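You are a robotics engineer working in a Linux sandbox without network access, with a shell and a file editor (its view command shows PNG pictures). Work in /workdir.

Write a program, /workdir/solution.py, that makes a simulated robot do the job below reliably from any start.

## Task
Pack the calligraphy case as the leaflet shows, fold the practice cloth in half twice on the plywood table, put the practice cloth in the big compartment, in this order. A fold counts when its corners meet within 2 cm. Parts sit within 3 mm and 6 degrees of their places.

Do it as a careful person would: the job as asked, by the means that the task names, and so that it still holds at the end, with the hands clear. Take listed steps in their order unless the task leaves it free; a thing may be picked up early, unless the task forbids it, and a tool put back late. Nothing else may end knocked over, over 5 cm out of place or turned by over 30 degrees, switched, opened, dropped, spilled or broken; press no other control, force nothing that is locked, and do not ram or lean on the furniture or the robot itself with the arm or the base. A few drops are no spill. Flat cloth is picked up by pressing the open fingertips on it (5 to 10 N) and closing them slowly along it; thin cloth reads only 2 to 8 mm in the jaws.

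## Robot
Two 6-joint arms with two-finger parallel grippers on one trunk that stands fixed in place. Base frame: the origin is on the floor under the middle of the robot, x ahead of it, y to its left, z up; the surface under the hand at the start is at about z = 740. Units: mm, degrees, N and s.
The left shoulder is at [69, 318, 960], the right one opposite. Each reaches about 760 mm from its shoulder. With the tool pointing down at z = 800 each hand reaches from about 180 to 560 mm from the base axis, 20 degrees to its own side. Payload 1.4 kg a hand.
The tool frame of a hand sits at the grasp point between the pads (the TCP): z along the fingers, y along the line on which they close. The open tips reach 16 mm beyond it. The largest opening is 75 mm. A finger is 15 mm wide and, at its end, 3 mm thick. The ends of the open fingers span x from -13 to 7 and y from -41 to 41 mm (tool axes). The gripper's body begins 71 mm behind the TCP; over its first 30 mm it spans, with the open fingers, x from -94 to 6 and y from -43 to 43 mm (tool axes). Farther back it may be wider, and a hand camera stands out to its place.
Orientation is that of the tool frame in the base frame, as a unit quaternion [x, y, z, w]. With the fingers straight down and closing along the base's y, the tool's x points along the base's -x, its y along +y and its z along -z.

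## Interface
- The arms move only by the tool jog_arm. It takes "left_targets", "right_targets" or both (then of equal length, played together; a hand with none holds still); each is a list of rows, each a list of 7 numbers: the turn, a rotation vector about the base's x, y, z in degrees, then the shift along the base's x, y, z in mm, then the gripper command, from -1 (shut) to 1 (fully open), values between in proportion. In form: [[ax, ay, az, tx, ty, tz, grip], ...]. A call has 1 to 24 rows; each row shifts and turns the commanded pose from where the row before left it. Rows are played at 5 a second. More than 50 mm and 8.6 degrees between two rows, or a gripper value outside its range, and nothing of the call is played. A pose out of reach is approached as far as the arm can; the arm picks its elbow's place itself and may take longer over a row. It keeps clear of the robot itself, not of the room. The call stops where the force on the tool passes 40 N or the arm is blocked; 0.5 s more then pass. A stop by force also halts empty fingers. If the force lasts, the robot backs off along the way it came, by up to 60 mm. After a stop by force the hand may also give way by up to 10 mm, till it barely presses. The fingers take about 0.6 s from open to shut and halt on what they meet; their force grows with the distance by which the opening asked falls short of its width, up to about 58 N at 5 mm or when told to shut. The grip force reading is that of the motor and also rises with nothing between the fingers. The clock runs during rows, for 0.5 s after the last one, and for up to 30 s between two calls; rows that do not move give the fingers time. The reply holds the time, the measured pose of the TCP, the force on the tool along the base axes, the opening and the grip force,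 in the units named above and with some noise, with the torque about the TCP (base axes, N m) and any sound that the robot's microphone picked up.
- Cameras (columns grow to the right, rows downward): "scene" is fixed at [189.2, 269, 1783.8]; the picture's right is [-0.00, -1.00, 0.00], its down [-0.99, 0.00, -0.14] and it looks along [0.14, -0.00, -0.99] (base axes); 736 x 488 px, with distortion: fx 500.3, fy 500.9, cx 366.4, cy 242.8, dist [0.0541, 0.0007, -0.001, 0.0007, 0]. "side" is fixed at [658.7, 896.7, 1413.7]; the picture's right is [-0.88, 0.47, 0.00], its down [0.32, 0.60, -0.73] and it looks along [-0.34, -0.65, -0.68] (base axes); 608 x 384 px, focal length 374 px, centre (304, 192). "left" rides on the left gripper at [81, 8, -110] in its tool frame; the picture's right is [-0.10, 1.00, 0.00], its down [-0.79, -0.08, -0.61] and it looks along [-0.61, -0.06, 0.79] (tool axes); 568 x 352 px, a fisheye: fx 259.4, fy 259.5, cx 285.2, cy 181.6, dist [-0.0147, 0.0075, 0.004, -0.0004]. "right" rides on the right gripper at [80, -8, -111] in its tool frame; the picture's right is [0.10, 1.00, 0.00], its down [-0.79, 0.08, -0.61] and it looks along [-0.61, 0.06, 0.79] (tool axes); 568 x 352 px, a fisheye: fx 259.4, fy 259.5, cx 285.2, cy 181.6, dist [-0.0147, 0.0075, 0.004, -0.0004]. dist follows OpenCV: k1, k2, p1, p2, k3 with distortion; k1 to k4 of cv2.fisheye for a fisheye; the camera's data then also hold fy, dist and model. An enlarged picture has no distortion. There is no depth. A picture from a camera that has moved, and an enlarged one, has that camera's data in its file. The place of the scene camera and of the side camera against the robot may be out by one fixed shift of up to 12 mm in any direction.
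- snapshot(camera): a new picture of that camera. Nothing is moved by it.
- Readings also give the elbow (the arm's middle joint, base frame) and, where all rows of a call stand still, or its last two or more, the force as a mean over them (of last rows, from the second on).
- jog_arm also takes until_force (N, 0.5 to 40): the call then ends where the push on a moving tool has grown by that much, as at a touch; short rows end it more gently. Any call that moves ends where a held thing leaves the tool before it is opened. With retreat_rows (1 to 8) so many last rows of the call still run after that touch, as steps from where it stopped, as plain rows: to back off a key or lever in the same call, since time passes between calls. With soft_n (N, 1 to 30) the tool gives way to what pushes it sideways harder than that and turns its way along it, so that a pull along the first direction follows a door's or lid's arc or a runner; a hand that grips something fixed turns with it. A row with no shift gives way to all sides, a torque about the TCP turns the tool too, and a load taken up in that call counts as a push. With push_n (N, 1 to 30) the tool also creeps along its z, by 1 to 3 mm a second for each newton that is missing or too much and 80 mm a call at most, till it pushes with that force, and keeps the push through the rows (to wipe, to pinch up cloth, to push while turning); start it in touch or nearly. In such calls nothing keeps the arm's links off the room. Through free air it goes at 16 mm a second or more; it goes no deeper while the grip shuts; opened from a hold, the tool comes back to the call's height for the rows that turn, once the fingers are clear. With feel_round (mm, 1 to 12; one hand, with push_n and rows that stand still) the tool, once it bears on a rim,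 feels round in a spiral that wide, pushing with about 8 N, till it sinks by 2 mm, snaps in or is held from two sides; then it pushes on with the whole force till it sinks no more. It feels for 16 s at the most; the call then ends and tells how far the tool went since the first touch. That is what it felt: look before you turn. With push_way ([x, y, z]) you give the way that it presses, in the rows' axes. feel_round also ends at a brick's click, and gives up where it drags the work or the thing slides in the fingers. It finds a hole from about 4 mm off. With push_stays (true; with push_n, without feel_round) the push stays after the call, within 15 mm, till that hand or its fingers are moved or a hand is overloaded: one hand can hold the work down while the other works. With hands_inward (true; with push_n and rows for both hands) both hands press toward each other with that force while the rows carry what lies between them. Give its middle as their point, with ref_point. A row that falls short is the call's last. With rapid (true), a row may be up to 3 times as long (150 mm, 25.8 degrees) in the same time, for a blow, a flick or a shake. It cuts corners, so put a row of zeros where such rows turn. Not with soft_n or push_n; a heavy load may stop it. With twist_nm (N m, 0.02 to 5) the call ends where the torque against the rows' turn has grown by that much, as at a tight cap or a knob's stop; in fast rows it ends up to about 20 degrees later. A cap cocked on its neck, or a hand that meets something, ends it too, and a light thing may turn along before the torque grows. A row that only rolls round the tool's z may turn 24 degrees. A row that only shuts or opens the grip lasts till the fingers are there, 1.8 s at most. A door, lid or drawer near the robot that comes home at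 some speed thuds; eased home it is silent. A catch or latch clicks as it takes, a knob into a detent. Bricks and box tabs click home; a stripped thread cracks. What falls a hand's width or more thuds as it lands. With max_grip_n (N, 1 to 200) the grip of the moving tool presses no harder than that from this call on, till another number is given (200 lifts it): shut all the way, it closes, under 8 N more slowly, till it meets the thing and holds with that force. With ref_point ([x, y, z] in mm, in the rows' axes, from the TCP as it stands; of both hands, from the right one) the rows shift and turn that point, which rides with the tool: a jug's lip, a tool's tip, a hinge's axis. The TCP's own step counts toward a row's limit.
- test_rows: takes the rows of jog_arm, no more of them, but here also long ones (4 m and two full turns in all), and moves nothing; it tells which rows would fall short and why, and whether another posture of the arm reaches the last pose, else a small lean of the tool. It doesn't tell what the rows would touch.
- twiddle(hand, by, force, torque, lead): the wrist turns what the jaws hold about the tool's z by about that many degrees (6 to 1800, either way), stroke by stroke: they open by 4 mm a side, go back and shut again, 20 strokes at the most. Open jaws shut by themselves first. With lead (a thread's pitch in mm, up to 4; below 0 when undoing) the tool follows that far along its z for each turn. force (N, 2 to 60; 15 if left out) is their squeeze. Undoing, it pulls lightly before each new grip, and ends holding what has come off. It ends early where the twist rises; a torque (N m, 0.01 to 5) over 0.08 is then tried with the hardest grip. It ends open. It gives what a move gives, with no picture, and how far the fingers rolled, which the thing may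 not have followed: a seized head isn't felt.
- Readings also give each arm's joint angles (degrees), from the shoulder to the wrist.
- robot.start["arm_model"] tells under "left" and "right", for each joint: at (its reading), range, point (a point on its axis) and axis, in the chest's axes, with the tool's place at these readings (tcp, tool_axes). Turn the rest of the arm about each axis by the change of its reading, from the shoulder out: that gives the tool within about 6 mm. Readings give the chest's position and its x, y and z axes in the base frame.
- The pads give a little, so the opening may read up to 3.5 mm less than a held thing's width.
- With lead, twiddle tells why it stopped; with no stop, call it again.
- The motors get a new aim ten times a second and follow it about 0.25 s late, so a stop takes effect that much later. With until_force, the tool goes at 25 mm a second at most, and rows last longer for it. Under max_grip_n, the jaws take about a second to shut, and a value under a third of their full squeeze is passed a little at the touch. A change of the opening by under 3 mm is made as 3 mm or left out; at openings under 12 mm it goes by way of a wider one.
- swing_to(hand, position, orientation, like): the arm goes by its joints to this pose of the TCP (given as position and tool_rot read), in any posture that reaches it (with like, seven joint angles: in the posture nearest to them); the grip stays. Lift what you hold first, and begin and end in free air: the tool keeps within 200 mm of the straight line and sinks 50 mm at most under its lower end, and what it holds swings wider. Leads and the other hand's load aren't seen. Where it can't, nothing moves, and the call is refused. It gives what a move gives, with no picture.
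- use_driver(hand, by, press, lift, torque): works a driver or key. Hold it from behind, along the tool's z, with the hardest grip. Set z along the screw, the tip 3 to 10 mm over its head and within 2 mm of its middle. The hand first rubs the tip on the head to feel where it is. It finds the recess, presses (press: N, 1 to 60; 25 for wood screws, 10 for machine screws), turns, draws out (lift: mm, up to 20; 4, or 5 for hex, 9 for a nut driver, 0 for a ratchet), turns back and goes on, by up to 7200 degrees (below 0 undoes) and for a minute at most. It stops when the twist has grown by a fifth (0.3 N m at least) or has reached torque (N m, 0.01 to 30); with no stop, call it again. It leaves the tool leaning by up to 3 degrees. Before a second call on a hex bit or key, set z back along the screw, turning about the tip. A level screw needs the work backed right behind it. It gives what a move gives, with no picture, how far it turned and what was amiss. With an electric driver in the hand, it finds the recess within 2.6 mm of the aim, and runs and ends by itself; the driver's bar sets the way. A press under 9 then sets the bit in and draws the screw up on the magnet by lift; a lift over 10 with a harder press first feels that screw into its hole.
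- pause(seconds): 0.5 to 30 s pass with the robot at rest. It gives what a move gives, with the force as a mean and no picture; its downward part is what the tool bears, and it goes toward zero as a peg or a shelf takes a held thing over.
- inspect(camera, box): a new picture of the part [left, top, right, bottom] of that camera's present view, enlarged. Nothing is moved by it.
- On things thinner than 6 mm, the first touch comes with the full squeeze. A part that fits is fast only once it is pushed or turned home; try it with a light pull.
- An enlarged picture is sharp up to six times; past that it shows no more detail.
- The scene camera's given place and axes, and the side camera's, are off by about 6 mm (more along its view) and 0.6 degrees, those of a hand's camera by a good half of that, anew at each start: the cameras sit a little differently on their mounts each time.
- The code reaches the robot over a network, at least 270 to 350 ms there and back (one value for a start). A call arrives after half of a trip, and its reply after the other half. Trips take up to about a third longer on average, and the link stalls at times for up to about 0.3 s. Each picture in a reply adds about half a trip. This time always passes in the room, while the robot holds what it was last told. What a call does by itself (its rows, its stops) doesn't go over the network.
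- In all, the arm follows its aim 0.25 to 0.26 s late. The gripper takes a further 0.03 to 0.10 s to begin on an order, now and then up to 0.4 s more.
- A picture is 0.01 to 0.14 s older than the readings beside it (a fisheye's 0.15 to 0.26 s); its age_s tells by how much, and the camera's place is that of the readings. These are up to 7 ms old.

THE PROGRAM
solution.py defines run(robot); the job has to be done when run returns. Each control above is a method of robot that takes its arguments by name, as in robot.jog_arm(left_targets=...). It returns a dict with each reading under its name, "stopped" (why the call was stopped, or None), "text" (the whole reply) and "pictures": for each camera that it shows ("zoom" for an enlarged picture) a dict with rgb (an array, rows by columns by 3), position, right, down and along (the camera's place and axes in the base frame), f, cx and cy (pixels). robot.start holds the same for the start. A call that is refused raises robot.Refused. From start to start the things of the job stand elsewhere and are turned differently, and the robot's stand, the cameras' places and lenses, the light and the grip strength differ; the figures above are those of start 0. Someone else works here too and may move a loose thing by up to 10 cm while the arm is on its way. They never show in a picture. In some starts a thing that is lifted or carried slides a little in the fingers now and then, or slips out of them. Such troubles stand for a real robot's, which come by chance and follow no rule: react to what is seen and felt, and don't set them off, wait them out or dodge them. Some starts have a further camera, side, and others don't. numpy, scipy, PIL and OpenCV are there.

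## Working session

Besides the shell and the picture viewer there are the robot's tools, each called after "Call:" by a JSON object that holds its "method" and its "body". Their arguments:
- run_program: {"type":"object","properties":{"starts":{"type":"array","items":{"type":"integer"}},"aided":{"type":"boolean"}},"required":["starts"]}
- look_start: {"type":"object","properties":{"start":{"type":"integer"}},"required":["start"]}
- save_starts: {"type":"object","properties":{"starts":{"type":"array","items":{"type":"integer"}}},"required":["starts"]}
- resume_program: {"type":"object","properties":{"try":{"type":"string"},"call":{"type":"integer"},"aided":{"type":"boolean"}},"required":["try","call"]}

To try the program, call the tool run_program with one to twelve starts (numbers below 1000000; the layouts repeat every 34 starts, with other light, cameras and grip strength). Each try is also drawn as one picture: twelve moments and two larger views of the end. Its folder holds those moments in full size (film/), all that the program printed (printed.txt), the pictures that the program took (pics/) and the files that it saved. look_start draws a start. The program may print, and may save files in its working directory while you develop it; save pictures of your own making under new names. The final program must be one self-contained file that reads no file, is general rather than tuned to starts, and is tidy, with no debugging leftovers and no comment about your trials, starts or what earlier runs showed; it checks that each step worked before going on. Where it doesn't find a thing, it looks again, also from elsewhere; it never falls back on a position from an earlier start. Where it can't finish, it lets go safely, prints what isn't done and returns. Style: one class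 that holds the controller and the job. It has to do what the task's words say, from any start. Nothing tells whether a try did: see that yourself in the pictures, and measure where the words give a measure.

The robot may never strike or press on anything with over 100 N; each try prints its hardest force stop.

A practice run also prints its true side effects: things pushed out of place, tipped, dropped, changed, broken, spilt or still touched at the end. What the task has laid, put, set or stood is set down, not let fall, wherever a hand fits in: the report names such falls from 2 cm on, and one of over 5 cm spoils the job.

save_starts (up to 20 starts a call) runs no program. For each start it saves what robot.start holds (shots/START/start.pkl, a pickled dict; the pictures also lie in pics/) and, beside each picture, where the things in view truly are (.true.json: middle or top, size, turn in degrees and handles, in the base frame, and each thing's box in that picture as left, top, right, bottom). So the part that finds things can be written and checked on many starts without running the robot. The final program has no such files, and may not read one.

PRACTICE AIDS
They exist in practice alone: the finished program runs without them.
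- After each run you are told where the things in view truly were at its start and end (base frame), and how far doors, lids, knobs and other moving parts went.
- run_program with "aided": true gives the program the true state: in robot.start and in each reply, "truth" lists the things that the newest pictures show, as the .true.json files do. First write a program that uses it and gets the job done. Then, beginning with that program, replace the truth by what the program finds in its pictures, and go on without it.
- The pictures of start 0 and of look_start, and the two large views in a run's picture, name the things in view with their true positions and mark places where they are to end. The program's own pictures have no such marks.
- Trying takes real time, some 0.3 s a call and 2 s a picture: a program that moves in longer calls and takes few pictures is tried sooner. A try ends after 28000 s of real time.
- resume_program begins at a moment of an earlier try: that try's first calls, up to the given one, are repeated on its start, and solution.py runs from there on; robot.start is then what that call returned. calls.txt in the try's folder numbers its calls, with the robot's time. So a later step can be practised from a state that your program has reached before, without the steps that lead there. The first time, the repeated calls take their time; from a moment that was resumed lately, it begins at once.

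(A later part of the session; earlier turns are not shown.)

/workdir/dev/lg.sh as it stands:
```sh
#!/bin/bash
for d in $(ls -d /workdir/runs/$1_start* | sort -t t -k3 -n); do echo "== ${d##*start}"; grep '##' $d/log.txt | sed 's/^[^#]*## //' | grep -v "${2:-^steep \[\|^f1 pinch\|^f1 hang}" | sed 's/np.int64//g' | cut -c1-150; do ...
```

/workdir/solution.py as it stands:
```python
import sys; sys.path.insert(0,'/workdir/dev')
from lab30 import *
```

View /workdir/view/a.png

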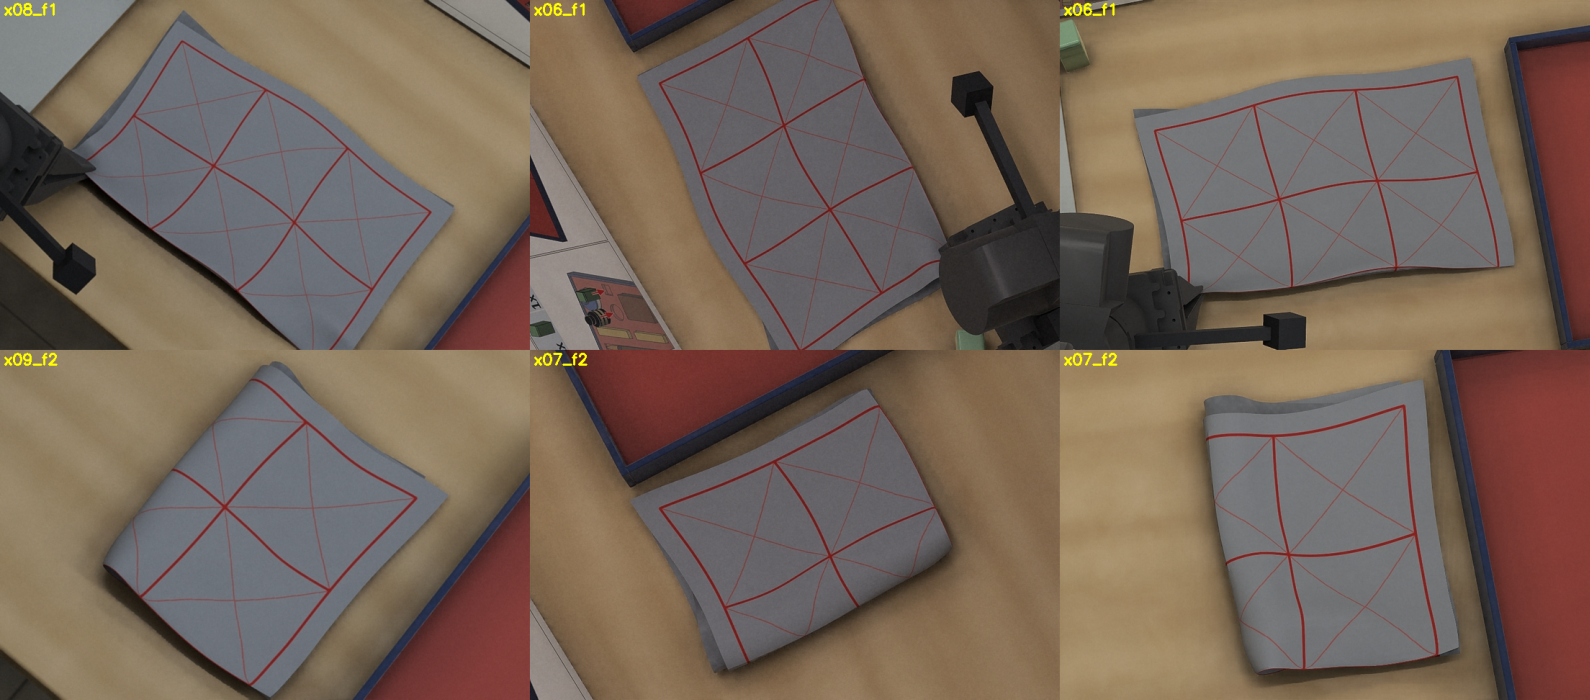

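```bash
cd /workdir; for r in 045 046 047 051; do for d in runs/${r}_start*; do echo -n "$r ${d##*start}: "; grep '##' $d/log.txt | sed 's/^[^#]*## //' | grep 'True\|^f1\|^f2' | sed 's/([0-9.]*)//g; s/size.*//; s/x-\?[0-9.]*g0//g; s/e[0-9None.]* //g' | cut -c1-75 | tr '\n' ' '; echo; done; done | tr -s ' ' | cut -c1-170
```

```text
045 129: f1 pinch Tru x-0.5g24 x2.0g22 [2.4, 2.4] f1 [[5,6],[2,5]] f2 [[13,-2],[5,1],[8,5]] spread 13 
045 130: f1 pinch Tru x-1.0g22 x2.5g22 [2.1, 1.9] f1 [[-21,7],[-28,17]] f2 [[4,-51],[-5,-47],[-32,-26]] spread 53 
045 3: f1 pinch Tru x-2.0g22 x2.0g21 [2.2, 2.0] f1 [[4,3],[-2,3]] f2 [[8,-2],[3,2],[1,5]] spread 11 
045 41: f1 pinch Tru x-2.0g23 x3.0g24 [2.2, 1.9] f1 [[8,4],[-18,18]] f2 [[8,-11],[10,4],[-7,22]] spread 36 
045 42: f1 pinch Tru x-2.0g22 x2.5g23 [2.3, 2.0] f1 [[9,2],[-17,18]] f2 [[5,-14],[-6,-18],[-22,1]] spread 31 
045 81: f1 pinch Fals x-1.5g22 x-10.5g32 [2.6, 2.4] f1 [[2,17],[14,15]] f2 [[6,-15],[-14,-16],[4,3]] spread 26 
045 85: f1 pinch Tru x-1.5g23 x2.5g22 [2.2, 1.9] f1 [[1,9],[-14,23]] f2 [[5,-8],[1,-14],[-13,10]] spread 28 
045 9: f1 pinch Tru x-1.5g23 x2.5g21 [2.1, 2.1] f1 [[7,1],[-1,2]] f2 [[10,-3],[6,3],[5,5]] spread 11 
046 111: f1 pinch Trux-1.5g22 x2.5g22 x-2.0g22 x3.0g22 [2.0, 2.0] f1 [[7,2],[0,3]] f2 [[8,-6],[-2,-10],[-1,-7]] spread 11 
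046 149: f1 pinch Trux-1.5g22 x4.0g25 [2.2, 1.9] f1 [[7,3],[0,1]] f2 [[10,-3],[13,9],[13,11]] spread 17 
046 187: f1 pinch Trux-2.5g23 x2.5g22 x-1.5g23 x2.5g22 [2.0, 2.0] f1 [[9,7],[-1,5]] f2 [[-3,-55],[13,-34],[12,-28]] spread 55 
046 231: f1 pinch Trux-1.0g22 x3.5g23 [2.2, 2.2] f1 [[4,5],[2,6]] f2 [[10,-3],[6,5],[8,11]] spread 15 
046 266: f1 pinch Falsx-1.5g23 x2.0g23 x-0.5g38 x0.5g25 x23.5g29 x1.5g25 [49.9, 49.7 f1 [[-250,6],[-336,2]] f2 [[-253,8],[49,-268],[-287,-263]] spread 409 
046 3: f1 pinch Trux1.5g26 x2.0g23 [2.3, 2.2] f1 [[7,11],[1,9]] f2 [[5,-50],[12,-43],[13,-33]] spread 50 
046 41: f1 pinch Trux-1.5g23 x2.5g21 x-1.0g24 x2.5g22 [2.1, 1.9] f1 [[4,6],[-13,22]] f2 [[7,-8],[-6,-18],[-19,3]] spread 29 
046 76: 
047 105: f1 pinch Falsx-2.0g23 x-13.0g36 x-3.0g23 x-8.0g37 x-1.5g25 x-1.0g31 [50.0, f1 [[-338,15],[-307,18]] f2 [[-338,17],[-22,-272],[-336,-251]] spread 429 
047 119: 
047 17: f1 pinch Falsx0.5g25 x-9.0g32 x12.5g39 x-10.5g38 x11.0g38 x-4.0g26 [49.9, 4 f1 [[-287,-9],[-330,-15]] f2 [[-289,-6],[42,-271],[-297,-277]] spread 423 
047 3: f1 pinch Trux-2.5g22 x2.5g22 [2.3, 2.0] f1 [[6,2],[-2,1]] f2 [[10,-1],[10,11],[8,12]] spread 15 
047 37: f1 pinch Trux-3.0g23 x2.0g23 [2.5, 2.1] f1 [[4,4],[-1,3]] f2 [[9,-11],[6,-3],[4,0]] spread 14 
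047 43: f1 pinch Trux0.5g24 x-6.5g31 x-1.0g22 x-4.5g30 x0.0g21 x2.5g23 [2.2, 2.0] f1 [[2,9],[-2,9]] f2 [[-12,-12],[34,-50],[34,-40]] spread 60 
047 71: f1 pinch Trux-2.5g22 x1.0g23 [2.6, 2.0] f1 [[3,5],[1,5]] f2 [[19,-3],[26,6],[26,10]] spread 28 
047 77: f1 pinch Trux-2.0g22 x2.5g22 [2.2, 2.2] f1 [[4,3],[-3,2]] f2 [[7,0],[77,36],[74,38]] spread 85 
051 105: f1 [0,15] [17,14] f2 [[9,-6],[-4,13],[13,28]] spread 34 
051 130: f1 [0,9] [-5,8] f2 [[10,-2],[4,-10],[-2,-5]] spread 13 
051 17: f1 [4,1] [-1,3] f2 [[9,2],[19,33],[18,35]] spread 39 
051 266: f1 [4,18] [27,15] f2 [[10,-7],[-24,-7],[4,7]] spread 34 
051 31: f1 [-17,30] [14,31] f2 [[17,-110],[9,-105],[27,-73]] spread 111 
051 41: f1 [2,14] [23,10] f2 [[12,-2],[-30,-2],[-8,6]] spread 42 
051 42: f1 [2,13] [21,10] f2 [[20,5],[2,20],[23,30]] spread 38 
051 43: f1 [3,14] [20,13] f2 [[11,-6],[-12,-12],[8,1]] spread 24 
051 51: f1 [-2,15] [18,14] f2 [[10,-4],[-9,16],[10,31]] spread 35 
051 77: f1 [4,14] [21,12] f2 [[11,-7],[-7,16],[15,28]] spread 35 
051 81: f1 [-9,17] [3,16] f2 [[3,0],[-3,11],[2,28]] spread 28 
051 85: f1 [4,5] [2,4] f2 [[13,-47],[21,-27],[22,-23]] spread 49 
```

```bash
cd /workdir; for r in $(seq 20 44); do rr=$(printf %03d $r); n=$(ls -d runs/${rr}_start* 2>/dev/null | wc -l); echo -n "$rr:$n:$(grep -h 'from lab\|from full\|from sol' runs/${rr}_start*/solution.py 2>/dev/null| sort -u | awk '{print $2}' | tr '\n' ' ') "; done; echo; wc -l dev/lab{8,9,10,11,12,13,14,15,16,17,18,19,20,21,22}.py | tr '\n' ' '; grep -n "f2" dev/lab1[0-8].py | cut -c1-260 | head -20
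```

```text
020:6:lab  021:1:lab  022:6:lab3  023:4:lab3  024:4:lab5  025:4:lab5  026:4:lab5  027:4:lab5  028:4:lab6  029:4:lab7  030:4:lab8  031:4:lab9  032:8:lab10  033:6:lab11  034:8:lab12  035:8:lab13  036:8:lab14  037:8:lab15  038:8:lab16  039:6:lab17  040:8:lab18  041:8:lab19  042:8:lab20  043:8:lab21  044:8:lab22  
   47 dev/lab8.py    56 dev/lab9.py    58 dev/lab10.py    36 dev/lab11.py    77 dev/lab12.py    40 dev/lab13.py    38 dev/lab14.py    46 dev/lab15.py    21 dev/lab16.py    50 dev/lab17.py    70 dev/lab18.py    52 dev/lab19.py   104 dev/lab20.py    70 dev/lab21.py    22 dev/lab22.py   787 total dev/lab10.py:11:        if tag=='f2':
dev/lab10.py:46:        j.E2=shift((340,cy+188+140,741)); j.hold('f2',F,j.E2,-1,span,137-gap/2+3+17*rows,gap,force,rolls)
dev/lab11.py:29:        j.E2=shift((340,cy+188+140,741)); j.hold('f2',F,j.E2,-1,span,137-gap/2+6+17*rows,gap,force,rolls)
dev/lab12.py:46:        j.E=j.E2=E=shift((370,cy+188+140,741)); j.d,j.a,j.tag,j.spn=-1,a,'f2',span
dev/lab12.py:56:        for h in P: j.shot('f2open_'+h,cam=h)
dev/lab12.py:63:        for h in P: j.shot('f2shut_'+h,cam=h)
dev/lab12.py:65:        log('## f2 lean',lean,'inner',inner,'edges',low,round(top),spine.round(),'gaps L,R',[j.arms[h].gap for h in SIDE],'x R,L',apply(inverse(F),t)[:,0].round(1),'span',round(span),plan.spins,c_(plan.angles[0]))
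dev/lab12.py:67:        for h in P: j.shot('f2hang_'+h,cam=h)
dev/lab13.py:8:        j.E=j.E2=E=shift((x,cy+188+125,741)); j.d,j.a,j.tag,j.spn=-1,a,'f2',span; j.rgrip=np.eye(4); j.rroll=90
dev/lab13.py:15:        for h in P: j.shot('f2open_'+h,cam=h)
dev/lab13.py:18:        for h in P: j.shot('f2up_'+h,cam=h)
dev/lab13.py:19:        log('## f2 inner',inner,'out',out,'edges',low,round(top),spine.round(),'gaps L,R',[j.arms[h].gap for h in SIDE],'x R,L',apply(inverse(F),t)[:,0].round(1),'span',round(span),c_(plan.spins),c_(plan.angles[0]))
dev/lab13.py:21:        for h in P: j.shot('f2hang_'+h,cam=h)
dev/lab16.py:15:        j.tag='f2'; j.plan=plan=j.plan_second_fold(j.cloth,sweep); j.E=flat(plan.frames[-1]); log('##',sweep,about(plan))
dev/lab16.py:17:        j.cloth=c=j.find_cloth(origin(j.E@shift((50,0,0))),heading(j.E[:3,0])); j.shot('f2done',origin(c.frame),320)
dev/lab16.py:18:        log('##   hang',t,j.gaps(),'laid',d); log('##   free',j.diff(),'size',c_(c.size)); checkpoint(j,'f2')
dev/lab17.py:30:        j.tag='f2'; j.off('right'); j.park('right',20); j.shot('f1done',origin(j.E)+(70,0,0),460)
dev/lab17.py:48:        j.carry2(j.spine(S,shift((xs,cy+330,741)),span,90,roll=roll),'f2')
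dev/lab18.py:68:        j.carry2(j.variant(v,S,shift((360,cy+330,741)),90),'f2')
```

```bash
cd /workdir; for r in 032 033; do echo "### $r"; dev/lg.sh $r '^f1\|^steep' | cut -c1-110 | paste -sd' ' | sed 's/== /\n/g' | cut -c1-420; done; for r in 036 037 038; do echo "### $r"; dev/lg.sh $r '^f1\|^steep' | grep 'free\|==' | cut -c1-60 | paste -sd' ' | cut -c1-900; done; sed -n 1,30p dev/lab10.py | cut -c1-220
```

```text
### 032

3 centre error -0.1 size [178. 280.] f2 pinch (50, 10) open [50.3, 50.3] gaps L,R [2.3, 1.8] x R,L before [0.2 4.2] after [-5.6 -0.6] span 124 f2 hang [113,124,135,135] [[-3,114],[-127,-68],[-15,87]] lean {'l': '[29,26,12]', 'r': '[37,33,23]'} even D12 E60 {} [[-56,151],[-124,-41],[-69,144]] edge [-17,-4,51,-73] even D0 E60 {} [[-63,189],[-109,-6],[-81,183]] edge [-16,2,30,-79] even D22 E60 {} [[-67,186],[-116,-5],[-
37 centre error 0.0 size [175. 281.] f2 pinch (50, 10) open [50.2, 50.2] gaps L,R [2.2, 1.9] x R,L before [-0.5 -0.6] after [-6.  -0.7] span 123 f2 hang [105,142,157,157] [[-7,124],[-96,-55],[-9,108]] lean {'l': '[0,0,0]', 'r': '[8,0,0]'} f2 free [[-90,194],[-69,-11],[-57,185]] c1 no plan c2 no plan 
71 centre error 0.4 size [177. 282.] f2 pinch (50, 15) open [50.5, 50.5] gaps L,R [2.0, 2.3] x R,L before [ 2.3 -0.6] after [-2.1 -0.5] span 122 f2 hang [110,121,134,134] [[1,64],[-134,-59],[-19,64]] lean {'l': '[34,30,21]', 'r': '[32,28,20]'} even D12 E60 {} [[-66,142],[-134,26],[-70,160]] edge [-9,-5,59,-75] even D0 E60 {} [[-56,168],[-118,51],[-58,185]] edge [-8,-6,54,-64] even D22 E60 {} [[-57,176],[-116,48],[-57
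105 centre error -0.0 size [176. 279.] f2 pinch (50, 15) open [50.4, 50.4] gaps L,R [2.1, 1.8] x R,L before [-0.5  1.7] after [-3.9  1.2] span 124 f2 hang [108,139,158,158] [[9,126],[-84,-58],[13,113]] lean {'l': '[0,0,0]', 'r': '[8,0,0]'} f2 free [[-112,198],[-46,-44],[-84,191]] c1 no plan c2 no plan 
139 centre error 2.1 size [158. 280.] f2 pinch (44, 12) open [43.3, 44.1] gaps L,R [4.9, 1.9] x R,L before [-0.2  1.3] after [-4.6 -0.4] span 105 f2 hang [119,128,127,124] [[2,-6],[-23,-1],[-19,-17]] lean {'l': '[32,28,12]', 'r': '[39,35,20]'} even D12 E60 {} [[1,-5],[-33,-5],[-34,-9]] edge [-7,28,27,-6] even D0 E60 {} [[-2,-4],[-33,-8],[-35,-7]] edge [-5,28,26,-7] even D22 E60 {} [[-2,-5],[-33,-9],[-34,-11]] edge [-
173 centre error 0.4 size [178. 283.] f2 pinch (44, 12) open [43.5, 44.4] gaps L,R [1.8, 1.8] x R,L before [0.8 1.8] after [-0.7  0.9] span 125 f2 hang [108,141,160,160] [[-13,119],[-108,-76],[-7,107]] lean {'l': '[0,0,0]', 'r': '[8,0,0]'} f2 free [[-91,222],[-41,-6],[-69,212]] c1 no plan c2 no plan 
207 centre error 0.6 size [178. 279.] f2 pinch (36, 12) open [36.3, 36.3] gaps L,R [0.7, 0.4] x R,L before [-0.1  0.5] after [-3.3 -0.7] span 124 f2 hang [144,143,145,145] [[2,4],[-264,-38],[-264,-41]] lean {'l': '[29,26,12]', 'r': '[37,33,23]'} even D12 E60 {} [[2,4],[-264,-38],[-264,-41]] edge [-33,233,233,-31] even D0 E60 {} [[2,4],[-264,-38],[-264,-41]] edge [-33,233,233,-31] even D22 E60 {} [[2,4],[-264,-38],[-2
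241
### 033

3 edges -10.5 9.8 size [180. 279.] out 0 f2 pinch (50, 10) open [50.3, 50.3] gaps L,R [3.0, 2.1] x R,L before [1.5 0.5] after [-1.4 -0.4] span 140 f2 hang [110,120,123,117] [[2,-14],[-42,9],[-41,-10]] lean {'l': '[36,31,23]', 'r': '[34,30,21]'} even D12 E60 {} [[-4,-15],[-5,-2],[-15,-21]] edge [-3,8,-2,-7] even D0 E60 {} [[-6,-17],[-9,-4],[-23,-26]] edge [-5,12,-2,-11] even D22 E60 {} [[-5,-17],[-7,-2],[-15,-24]] edg
37 edges -11.5 8.3 size [178. 283.] out 4 f2 pinch (50, 10) open [50.4, 50.2] gaps L,R [2.9, 1.9] x R,L before [1.3 2.2] after [-1.   1.1] span 143 f2 hang [103,137,155,91] [[4,-9],[-13,-14],[-19,-9]] lean {'l': '[9,0,0]', 'r': '[8,0,0]'} f2 free [[19,-1],[28,-24],[-8,-12]] c1 gaps [0.0, 1.8] size [147. 179.] a 129 c1 hang [152,153,153,152] [[-10,6],[7,-8],[-13,-63]] lean {'l': '[27,27,21]', 'r': '[27,27,21]'} even D
71 edges -11.5 5.800000000000001 size [177. 282.] out 0 f2 pinch (70, 10) open [70.2, 70.2] gaps L,R [3.2, 2.9] x R,L before [ 4.3 -0.7] after [ 2.7 -0.8] span 141 f2 hang [100,114,114,88] [[3,-18],[-39,12],[-40,-6]] lean {'l': '[9,0,0]', 'r': '[8,0,0]'} f2 free [[15,1],[21,-2],[1,-13]] c1 no plan c2 no plan 
105 edges -7.5 3.8000000000000007 size [175. 282.] out 4 f2 pinch (70, 10) open [70.3, 70.3] gaps L,R [2.8, 3.1] x R,L before [0.5 1.7] after [1.3 0.7] span 148 f2 hang [98,102,120,106] [[13,3],[-15,-14],[-15,3]] lean {'l': '[36,31,23]', 'r': '[34,30,21]'} even D12 E60 {} [[-4,7],[-27,-23],[-27,-8]] edge [6,29,29,2] even D0 E60 {} [[3,2],[-22,-15],[-14,-3]] edge [11,28,36,14] even D22 E60 {} [[1,-3],[-28,-29],[-24,-1
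139 edges -8.5 3.3000000000000007 size [174. 280.] out 2 f2 pinch (50, 10) open [50.2, 50.2] gaps L,R [5.3, 1.9] x R,L before [0.8 1.1] after [-5.2  1.3] span 146 f2 hang [114,121,126,123] [[2,2],[-14,-2],[-29,-10]] lean {'l': '[36,31,23]', 'r': '[34,30,21]'} even D12 E60 {} [[-6,1],[-1,-6],[-19,-6]] edge [-7,6,-12,-13] even D0 E60 {} [[-7,5],[-2,-4],[-26,-3]] edge [-6,13,-11,-13] even D22 E60 {} [[-9,8],[-5,-1],[-22
173 edges -9.5 7.300000000000001 size [177. 282.] out -3 f2 pinch (60, 10) open [60.3, 60.3] gaps L,R [2.7, 2.4] x R,L before [1.4 0.3] after [-2.9 -2.4] span 138 f2 hang [109,130,141,110] [[4,-9],[-22,5],[-45,-7]] lean {'l': '[0,0,0]', 'r': '[18,0,0]'} f2 free [[10,3],[28,8],[2,-1]] c1 gaps [3.0, 2.4] size [148. 174.] a 130 c1 hang [96,128,147,111] [[2,13],[-13,0],[-25,-4]] lean {'l': '[27,27,21]', 'r': '[27,27,21]'
### 036
== 3 == 37 == 71 == 105 == 139 == 173 == 207 == 241
### 037
== 3 == 37 == 71 == 105 == 139 == 173 == 207 == 241
### 038
== 2   hang [148,147,156,153] laid [[-1,-9],[3,-9]] free [[-2,-9]   free [[4,5],[25,-21],[2,-11]] spread 34 size [147,185] == 40   hang [154,147,161,154] laid [[37,-6],[30,-3]] free [[37,-7   free [[3,-8],[2,-27],[-16,6]] spread 39 size [148,168] == 75   hang [146,141,155,153] laid [[4,-2],[-1,-2]] free [[4,-2],   free [[-2,-3],[-7,-14],[-11,-15]] spread 19 size [143,183] == 111   hang [152,146,159,154] laid [[3,-3],[-2,-4]] free [[3,-3],   free [[-4,3],[-34,-1],[-36,-3]] spread 36 size [145,176] == 146   hang [142,151,160,150] laid [[-3,-11],[3,-11]] free [[-3,-   free [[13,-14],[26,-20],[11,-15]] spread 33 size [144,186] == 186   hang [146,155,162,152] laid [[-2,-9],[1,-7]] free [[0,-8],   free [[-10,20],[-10,19],[-25,15]] spread 29 size [141,179] == 233   hang [153,145,124,153] laid [[6,-33],[45,-29]] free [[5,-3 ==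 243   hang [159,141,155,150] laid [[16,0],[0,3]] free [[16,1],[0   fr
from lab9 import *
class L10(L9):
    def keyed(s,E,d,a,rolls): return [E@shift((-d*(a+56),0,a+22))@turn(Y,d*rolls[0]),E@shift((-d*a/2,0,a/2))@turn(Y,d*rolls[1]),E@lift(20)@turn(Y,d*rolls[2])]
    def hold(s,tag,F,E,d,span,a,gap,force,rolls=(0,0,0)):
        K=s.keyed(E,d,a,rolls); fr=[lift(a/2)@F,*swept(lift(a+36)@F,E@shift((-d*(a+40),0,a+22)))[:-1],*K]
        plan=s.duet(np.array([F,lift(25)@F,*fr]),span)
        if not np.isfinite(plan.cost): raise RuntimeError('no plan '+tag)
        P={h:np.array(p) for h,p in plan.paths.items()}; poses={h:P[h][0] for h in P}
        for h,T in s.apart(poses,80).items(): s.travel(h,T,gap); s.look(h)
        s.move({h:[s.raised(h,T,35),lift(18)@T,lift(8)@T] for h,T in poses.items()},10,learn=True); s.move(poses,4); t0=s.tips(); g0=[s.arms[h].gap for h in SIDE]
        if tag=='f2':
            for h in P: s.shot(tag+'open_'+h,cam=h)
        s.rub3(poses,0,force,0); t=s.tips()
        for h in P: s.shot(tag+'shut_'+h,cam=h)
        s.move({h:[lift(2)@s.tool(h),lift(12)@poses[h]] for h in P},8); G=[s.arms[h].gap for h in SIDE]
        log('##',tag,'pinch',(gap,force),'open',g0,'gaps L,R',G,'x R,L before',apply(inverse(F),t0)[:,0].round(1),'after',apply(inverse(F),t)[:,0].round(1),'span',round(span))
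        s.rise(tag,P,E,d,span,a)
    def rise(s,tag,P,E,d,span,a):
        s.move({h:P[h][1:-2] for h in P},18); s.robot.pause(seconds=1); G=s.c(tag+' hang'); t=s.tips(); s.keys={h:P[h][-3:] for h in P}; s.E,s.d,s.a,s.tag,s.spn=E,d,a,tag,span
        log('##',tag,'hang',c_(t[[1,0,0,1] if tag=='f1' else [1]*4,2]-G[:,2]),s.diff(G),'lean',{h[0]:c_([90-angle_between(T[:3,2],E[:3,0]) for T in P[h][-3:]]) for h in P})
    def path(s,pts,pace=10,**k):
        pts=pts if isinstance(pts,dict) else {h:pts for h in SIDE}
        return s.move({h:[s.pose(h,p[0],p[1],y=p[2] if len(p)>2 else 0,**k) for p in pts[h]] for h in SIDE},pace)
    def trial(s,name,pts,end,**k):
        first=(pts['left'] if isinstance(pts,dict) else pts)[0]
        s.path([(first[0],s.a+22)],16,**k); s.robot.pause(seconds=.6)
        s.path(pts,8,**k); s.path(end,10,**k); C=s.c('b'); log('##',name,s.diff(C),'edge',c_(apply(inverse(s.E),C)[:,0]*s.d+s.a))
        for h in SIDE: s.shot(s.tag+'down_'+h,cam=h)
        return C
    def steep(s,X,y=0,z=20,D=10):
```

```bash
cd /workdir; cp src/70_cloth.py dev/70_cloth_052.py; cp src/38_cloth_model.py dev/38_cloth_052.py; grep -n "^def cover" -A6 src/*.py; grep -n "def find_leaflet" -A22 src/*.py | cut -d- -f3-; grep -n "def release" -A14 src/60_parts.py; grep -n "LEAFLET\|COMPARTMENT\|TRUNK" src/30_things.py; cat dev/ed.py
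```

```text
src/35_ground.py:8:def cover(image, points, value):
src/35_ground.py-9-    """Paint the convex hull of points that are given as rows and columns."""
src/35_ground.py-10-    hull = cv2.convexHull(np.round(points[:, ::-1] * 16).astype(np.int32))
src/35_ground.py-11-    return cv2.fillConvexPoly(image, hull, value, cv2.LINE_8, 4)
src/35_ground.py-12-
src/35_ground.py-13-
src/35_ground.py-14-def height_field(bodies):
src/37_search.py:77:def find_leaflet(view, case):
    """The pose of the leaflet's foot, where the plywood meets white paper behind the case."""
    def paper(rgb):
        return likeness(rgb, view.white, ['white']) / 10 - likeness(rgb, view.white, ['plywood']) / 5

    x, y = origin(case.pose)[:2]
    slab = find_slab(view, 30, 420, 5, paper, 3, (x + 135, y - 300), (x + 380, y + 900))
    return slab @ shift((-15, 0, 0))


def shadow(view, points, z):
    """Where the points appear on the plane at height z."""
    eye = origin(eye_pose(view))
    return (eye + (points - eye) * ((z - eye[2]) / (points[:, 2] - eye[2]))[:, None])[:, :2]


def find_table(view, things):
    """The corners of the table top on which these things stand, as far as it is seen."""
    cell, low = 4.0, np.array([100.0, -700.0])
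    wood = likeness(plan_view(view, low, (900, 950), TABLE, cell), view.white, ['plywood', 'bamboo'])
    wood = cv2.morphologyEx(np.uint8(wood > 0.5), cv2.MORPH_OPEN, np.ones((3, 3)))
    cover(wood, (np.vstack([apply(t.pose, t.shape.points)[:, :2] for t in things]) - low) / cell, 1)
    _, labels, sizes, _ = cv2.connectedComponentsWithStats(cv2.dilate(wood, np.ones((9, 9))))
264:    def release(self, hand, gap):
265-        """Open the fingers to a gap and lift the hand clear."""
266-        arm = self.arms[hand]
267-        if arm.held:
268-            arm.held.pose = self.tool(hand) @ arm.hold
269-        arm.grip, arm.held = max(arm.grip, (arm.gap - 4) / 37.5 - 1), None
270-        arm.leads = (arm.leads + LEADS) / 2
271-        self.set_gap(hand, gap, 4)
272-        here = self.tool(hand)
273-        self.move({hand: [self.raised(hand, here, height) for height in (12, HOVER + 10)]}, 10)
274-
275-    def set_down(self, hand, T):
276-        """Lower the held part onto a floor, with the tool at this pose."""
277-        for _ in range(2):
278-            if not self.move({hand: [self.run_up(hand, lift(7) @ T, lift(17) @ T), lift(7) @ T]}, 7, learn=True):
6:COMPARTMENT = np.array([0.0, 95.0, FLOOR])
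193:LEAFLET = make_shape([np.array([(x, y, z) for x, z in ((-5, 0), (195, 0), (185, 265))
195:TRUNK = make_shape([block(246, 846, 0, 860, (40, 0)), block(130, 740, 0, 1000, (50, 0))])
def sub(f,a,b):
    f='/workdir/src/'+f; s=open(f).read(); assert s.count(a)==1,(f,a,s.count(a)); open(f,'w').write(s.replace(a,b))
def between(f,a,b,new):
    """replace from the start of a up to the start of b"""
    f='/workdir/src/'+f; s=open(f).read(); assert s.count(a)==1,(f,a,s.count(a)); i=s.index(a); j=s.index(b,i+1) if b else len(s); open(f,'w').write(s[:i]+new+s[j:])
```

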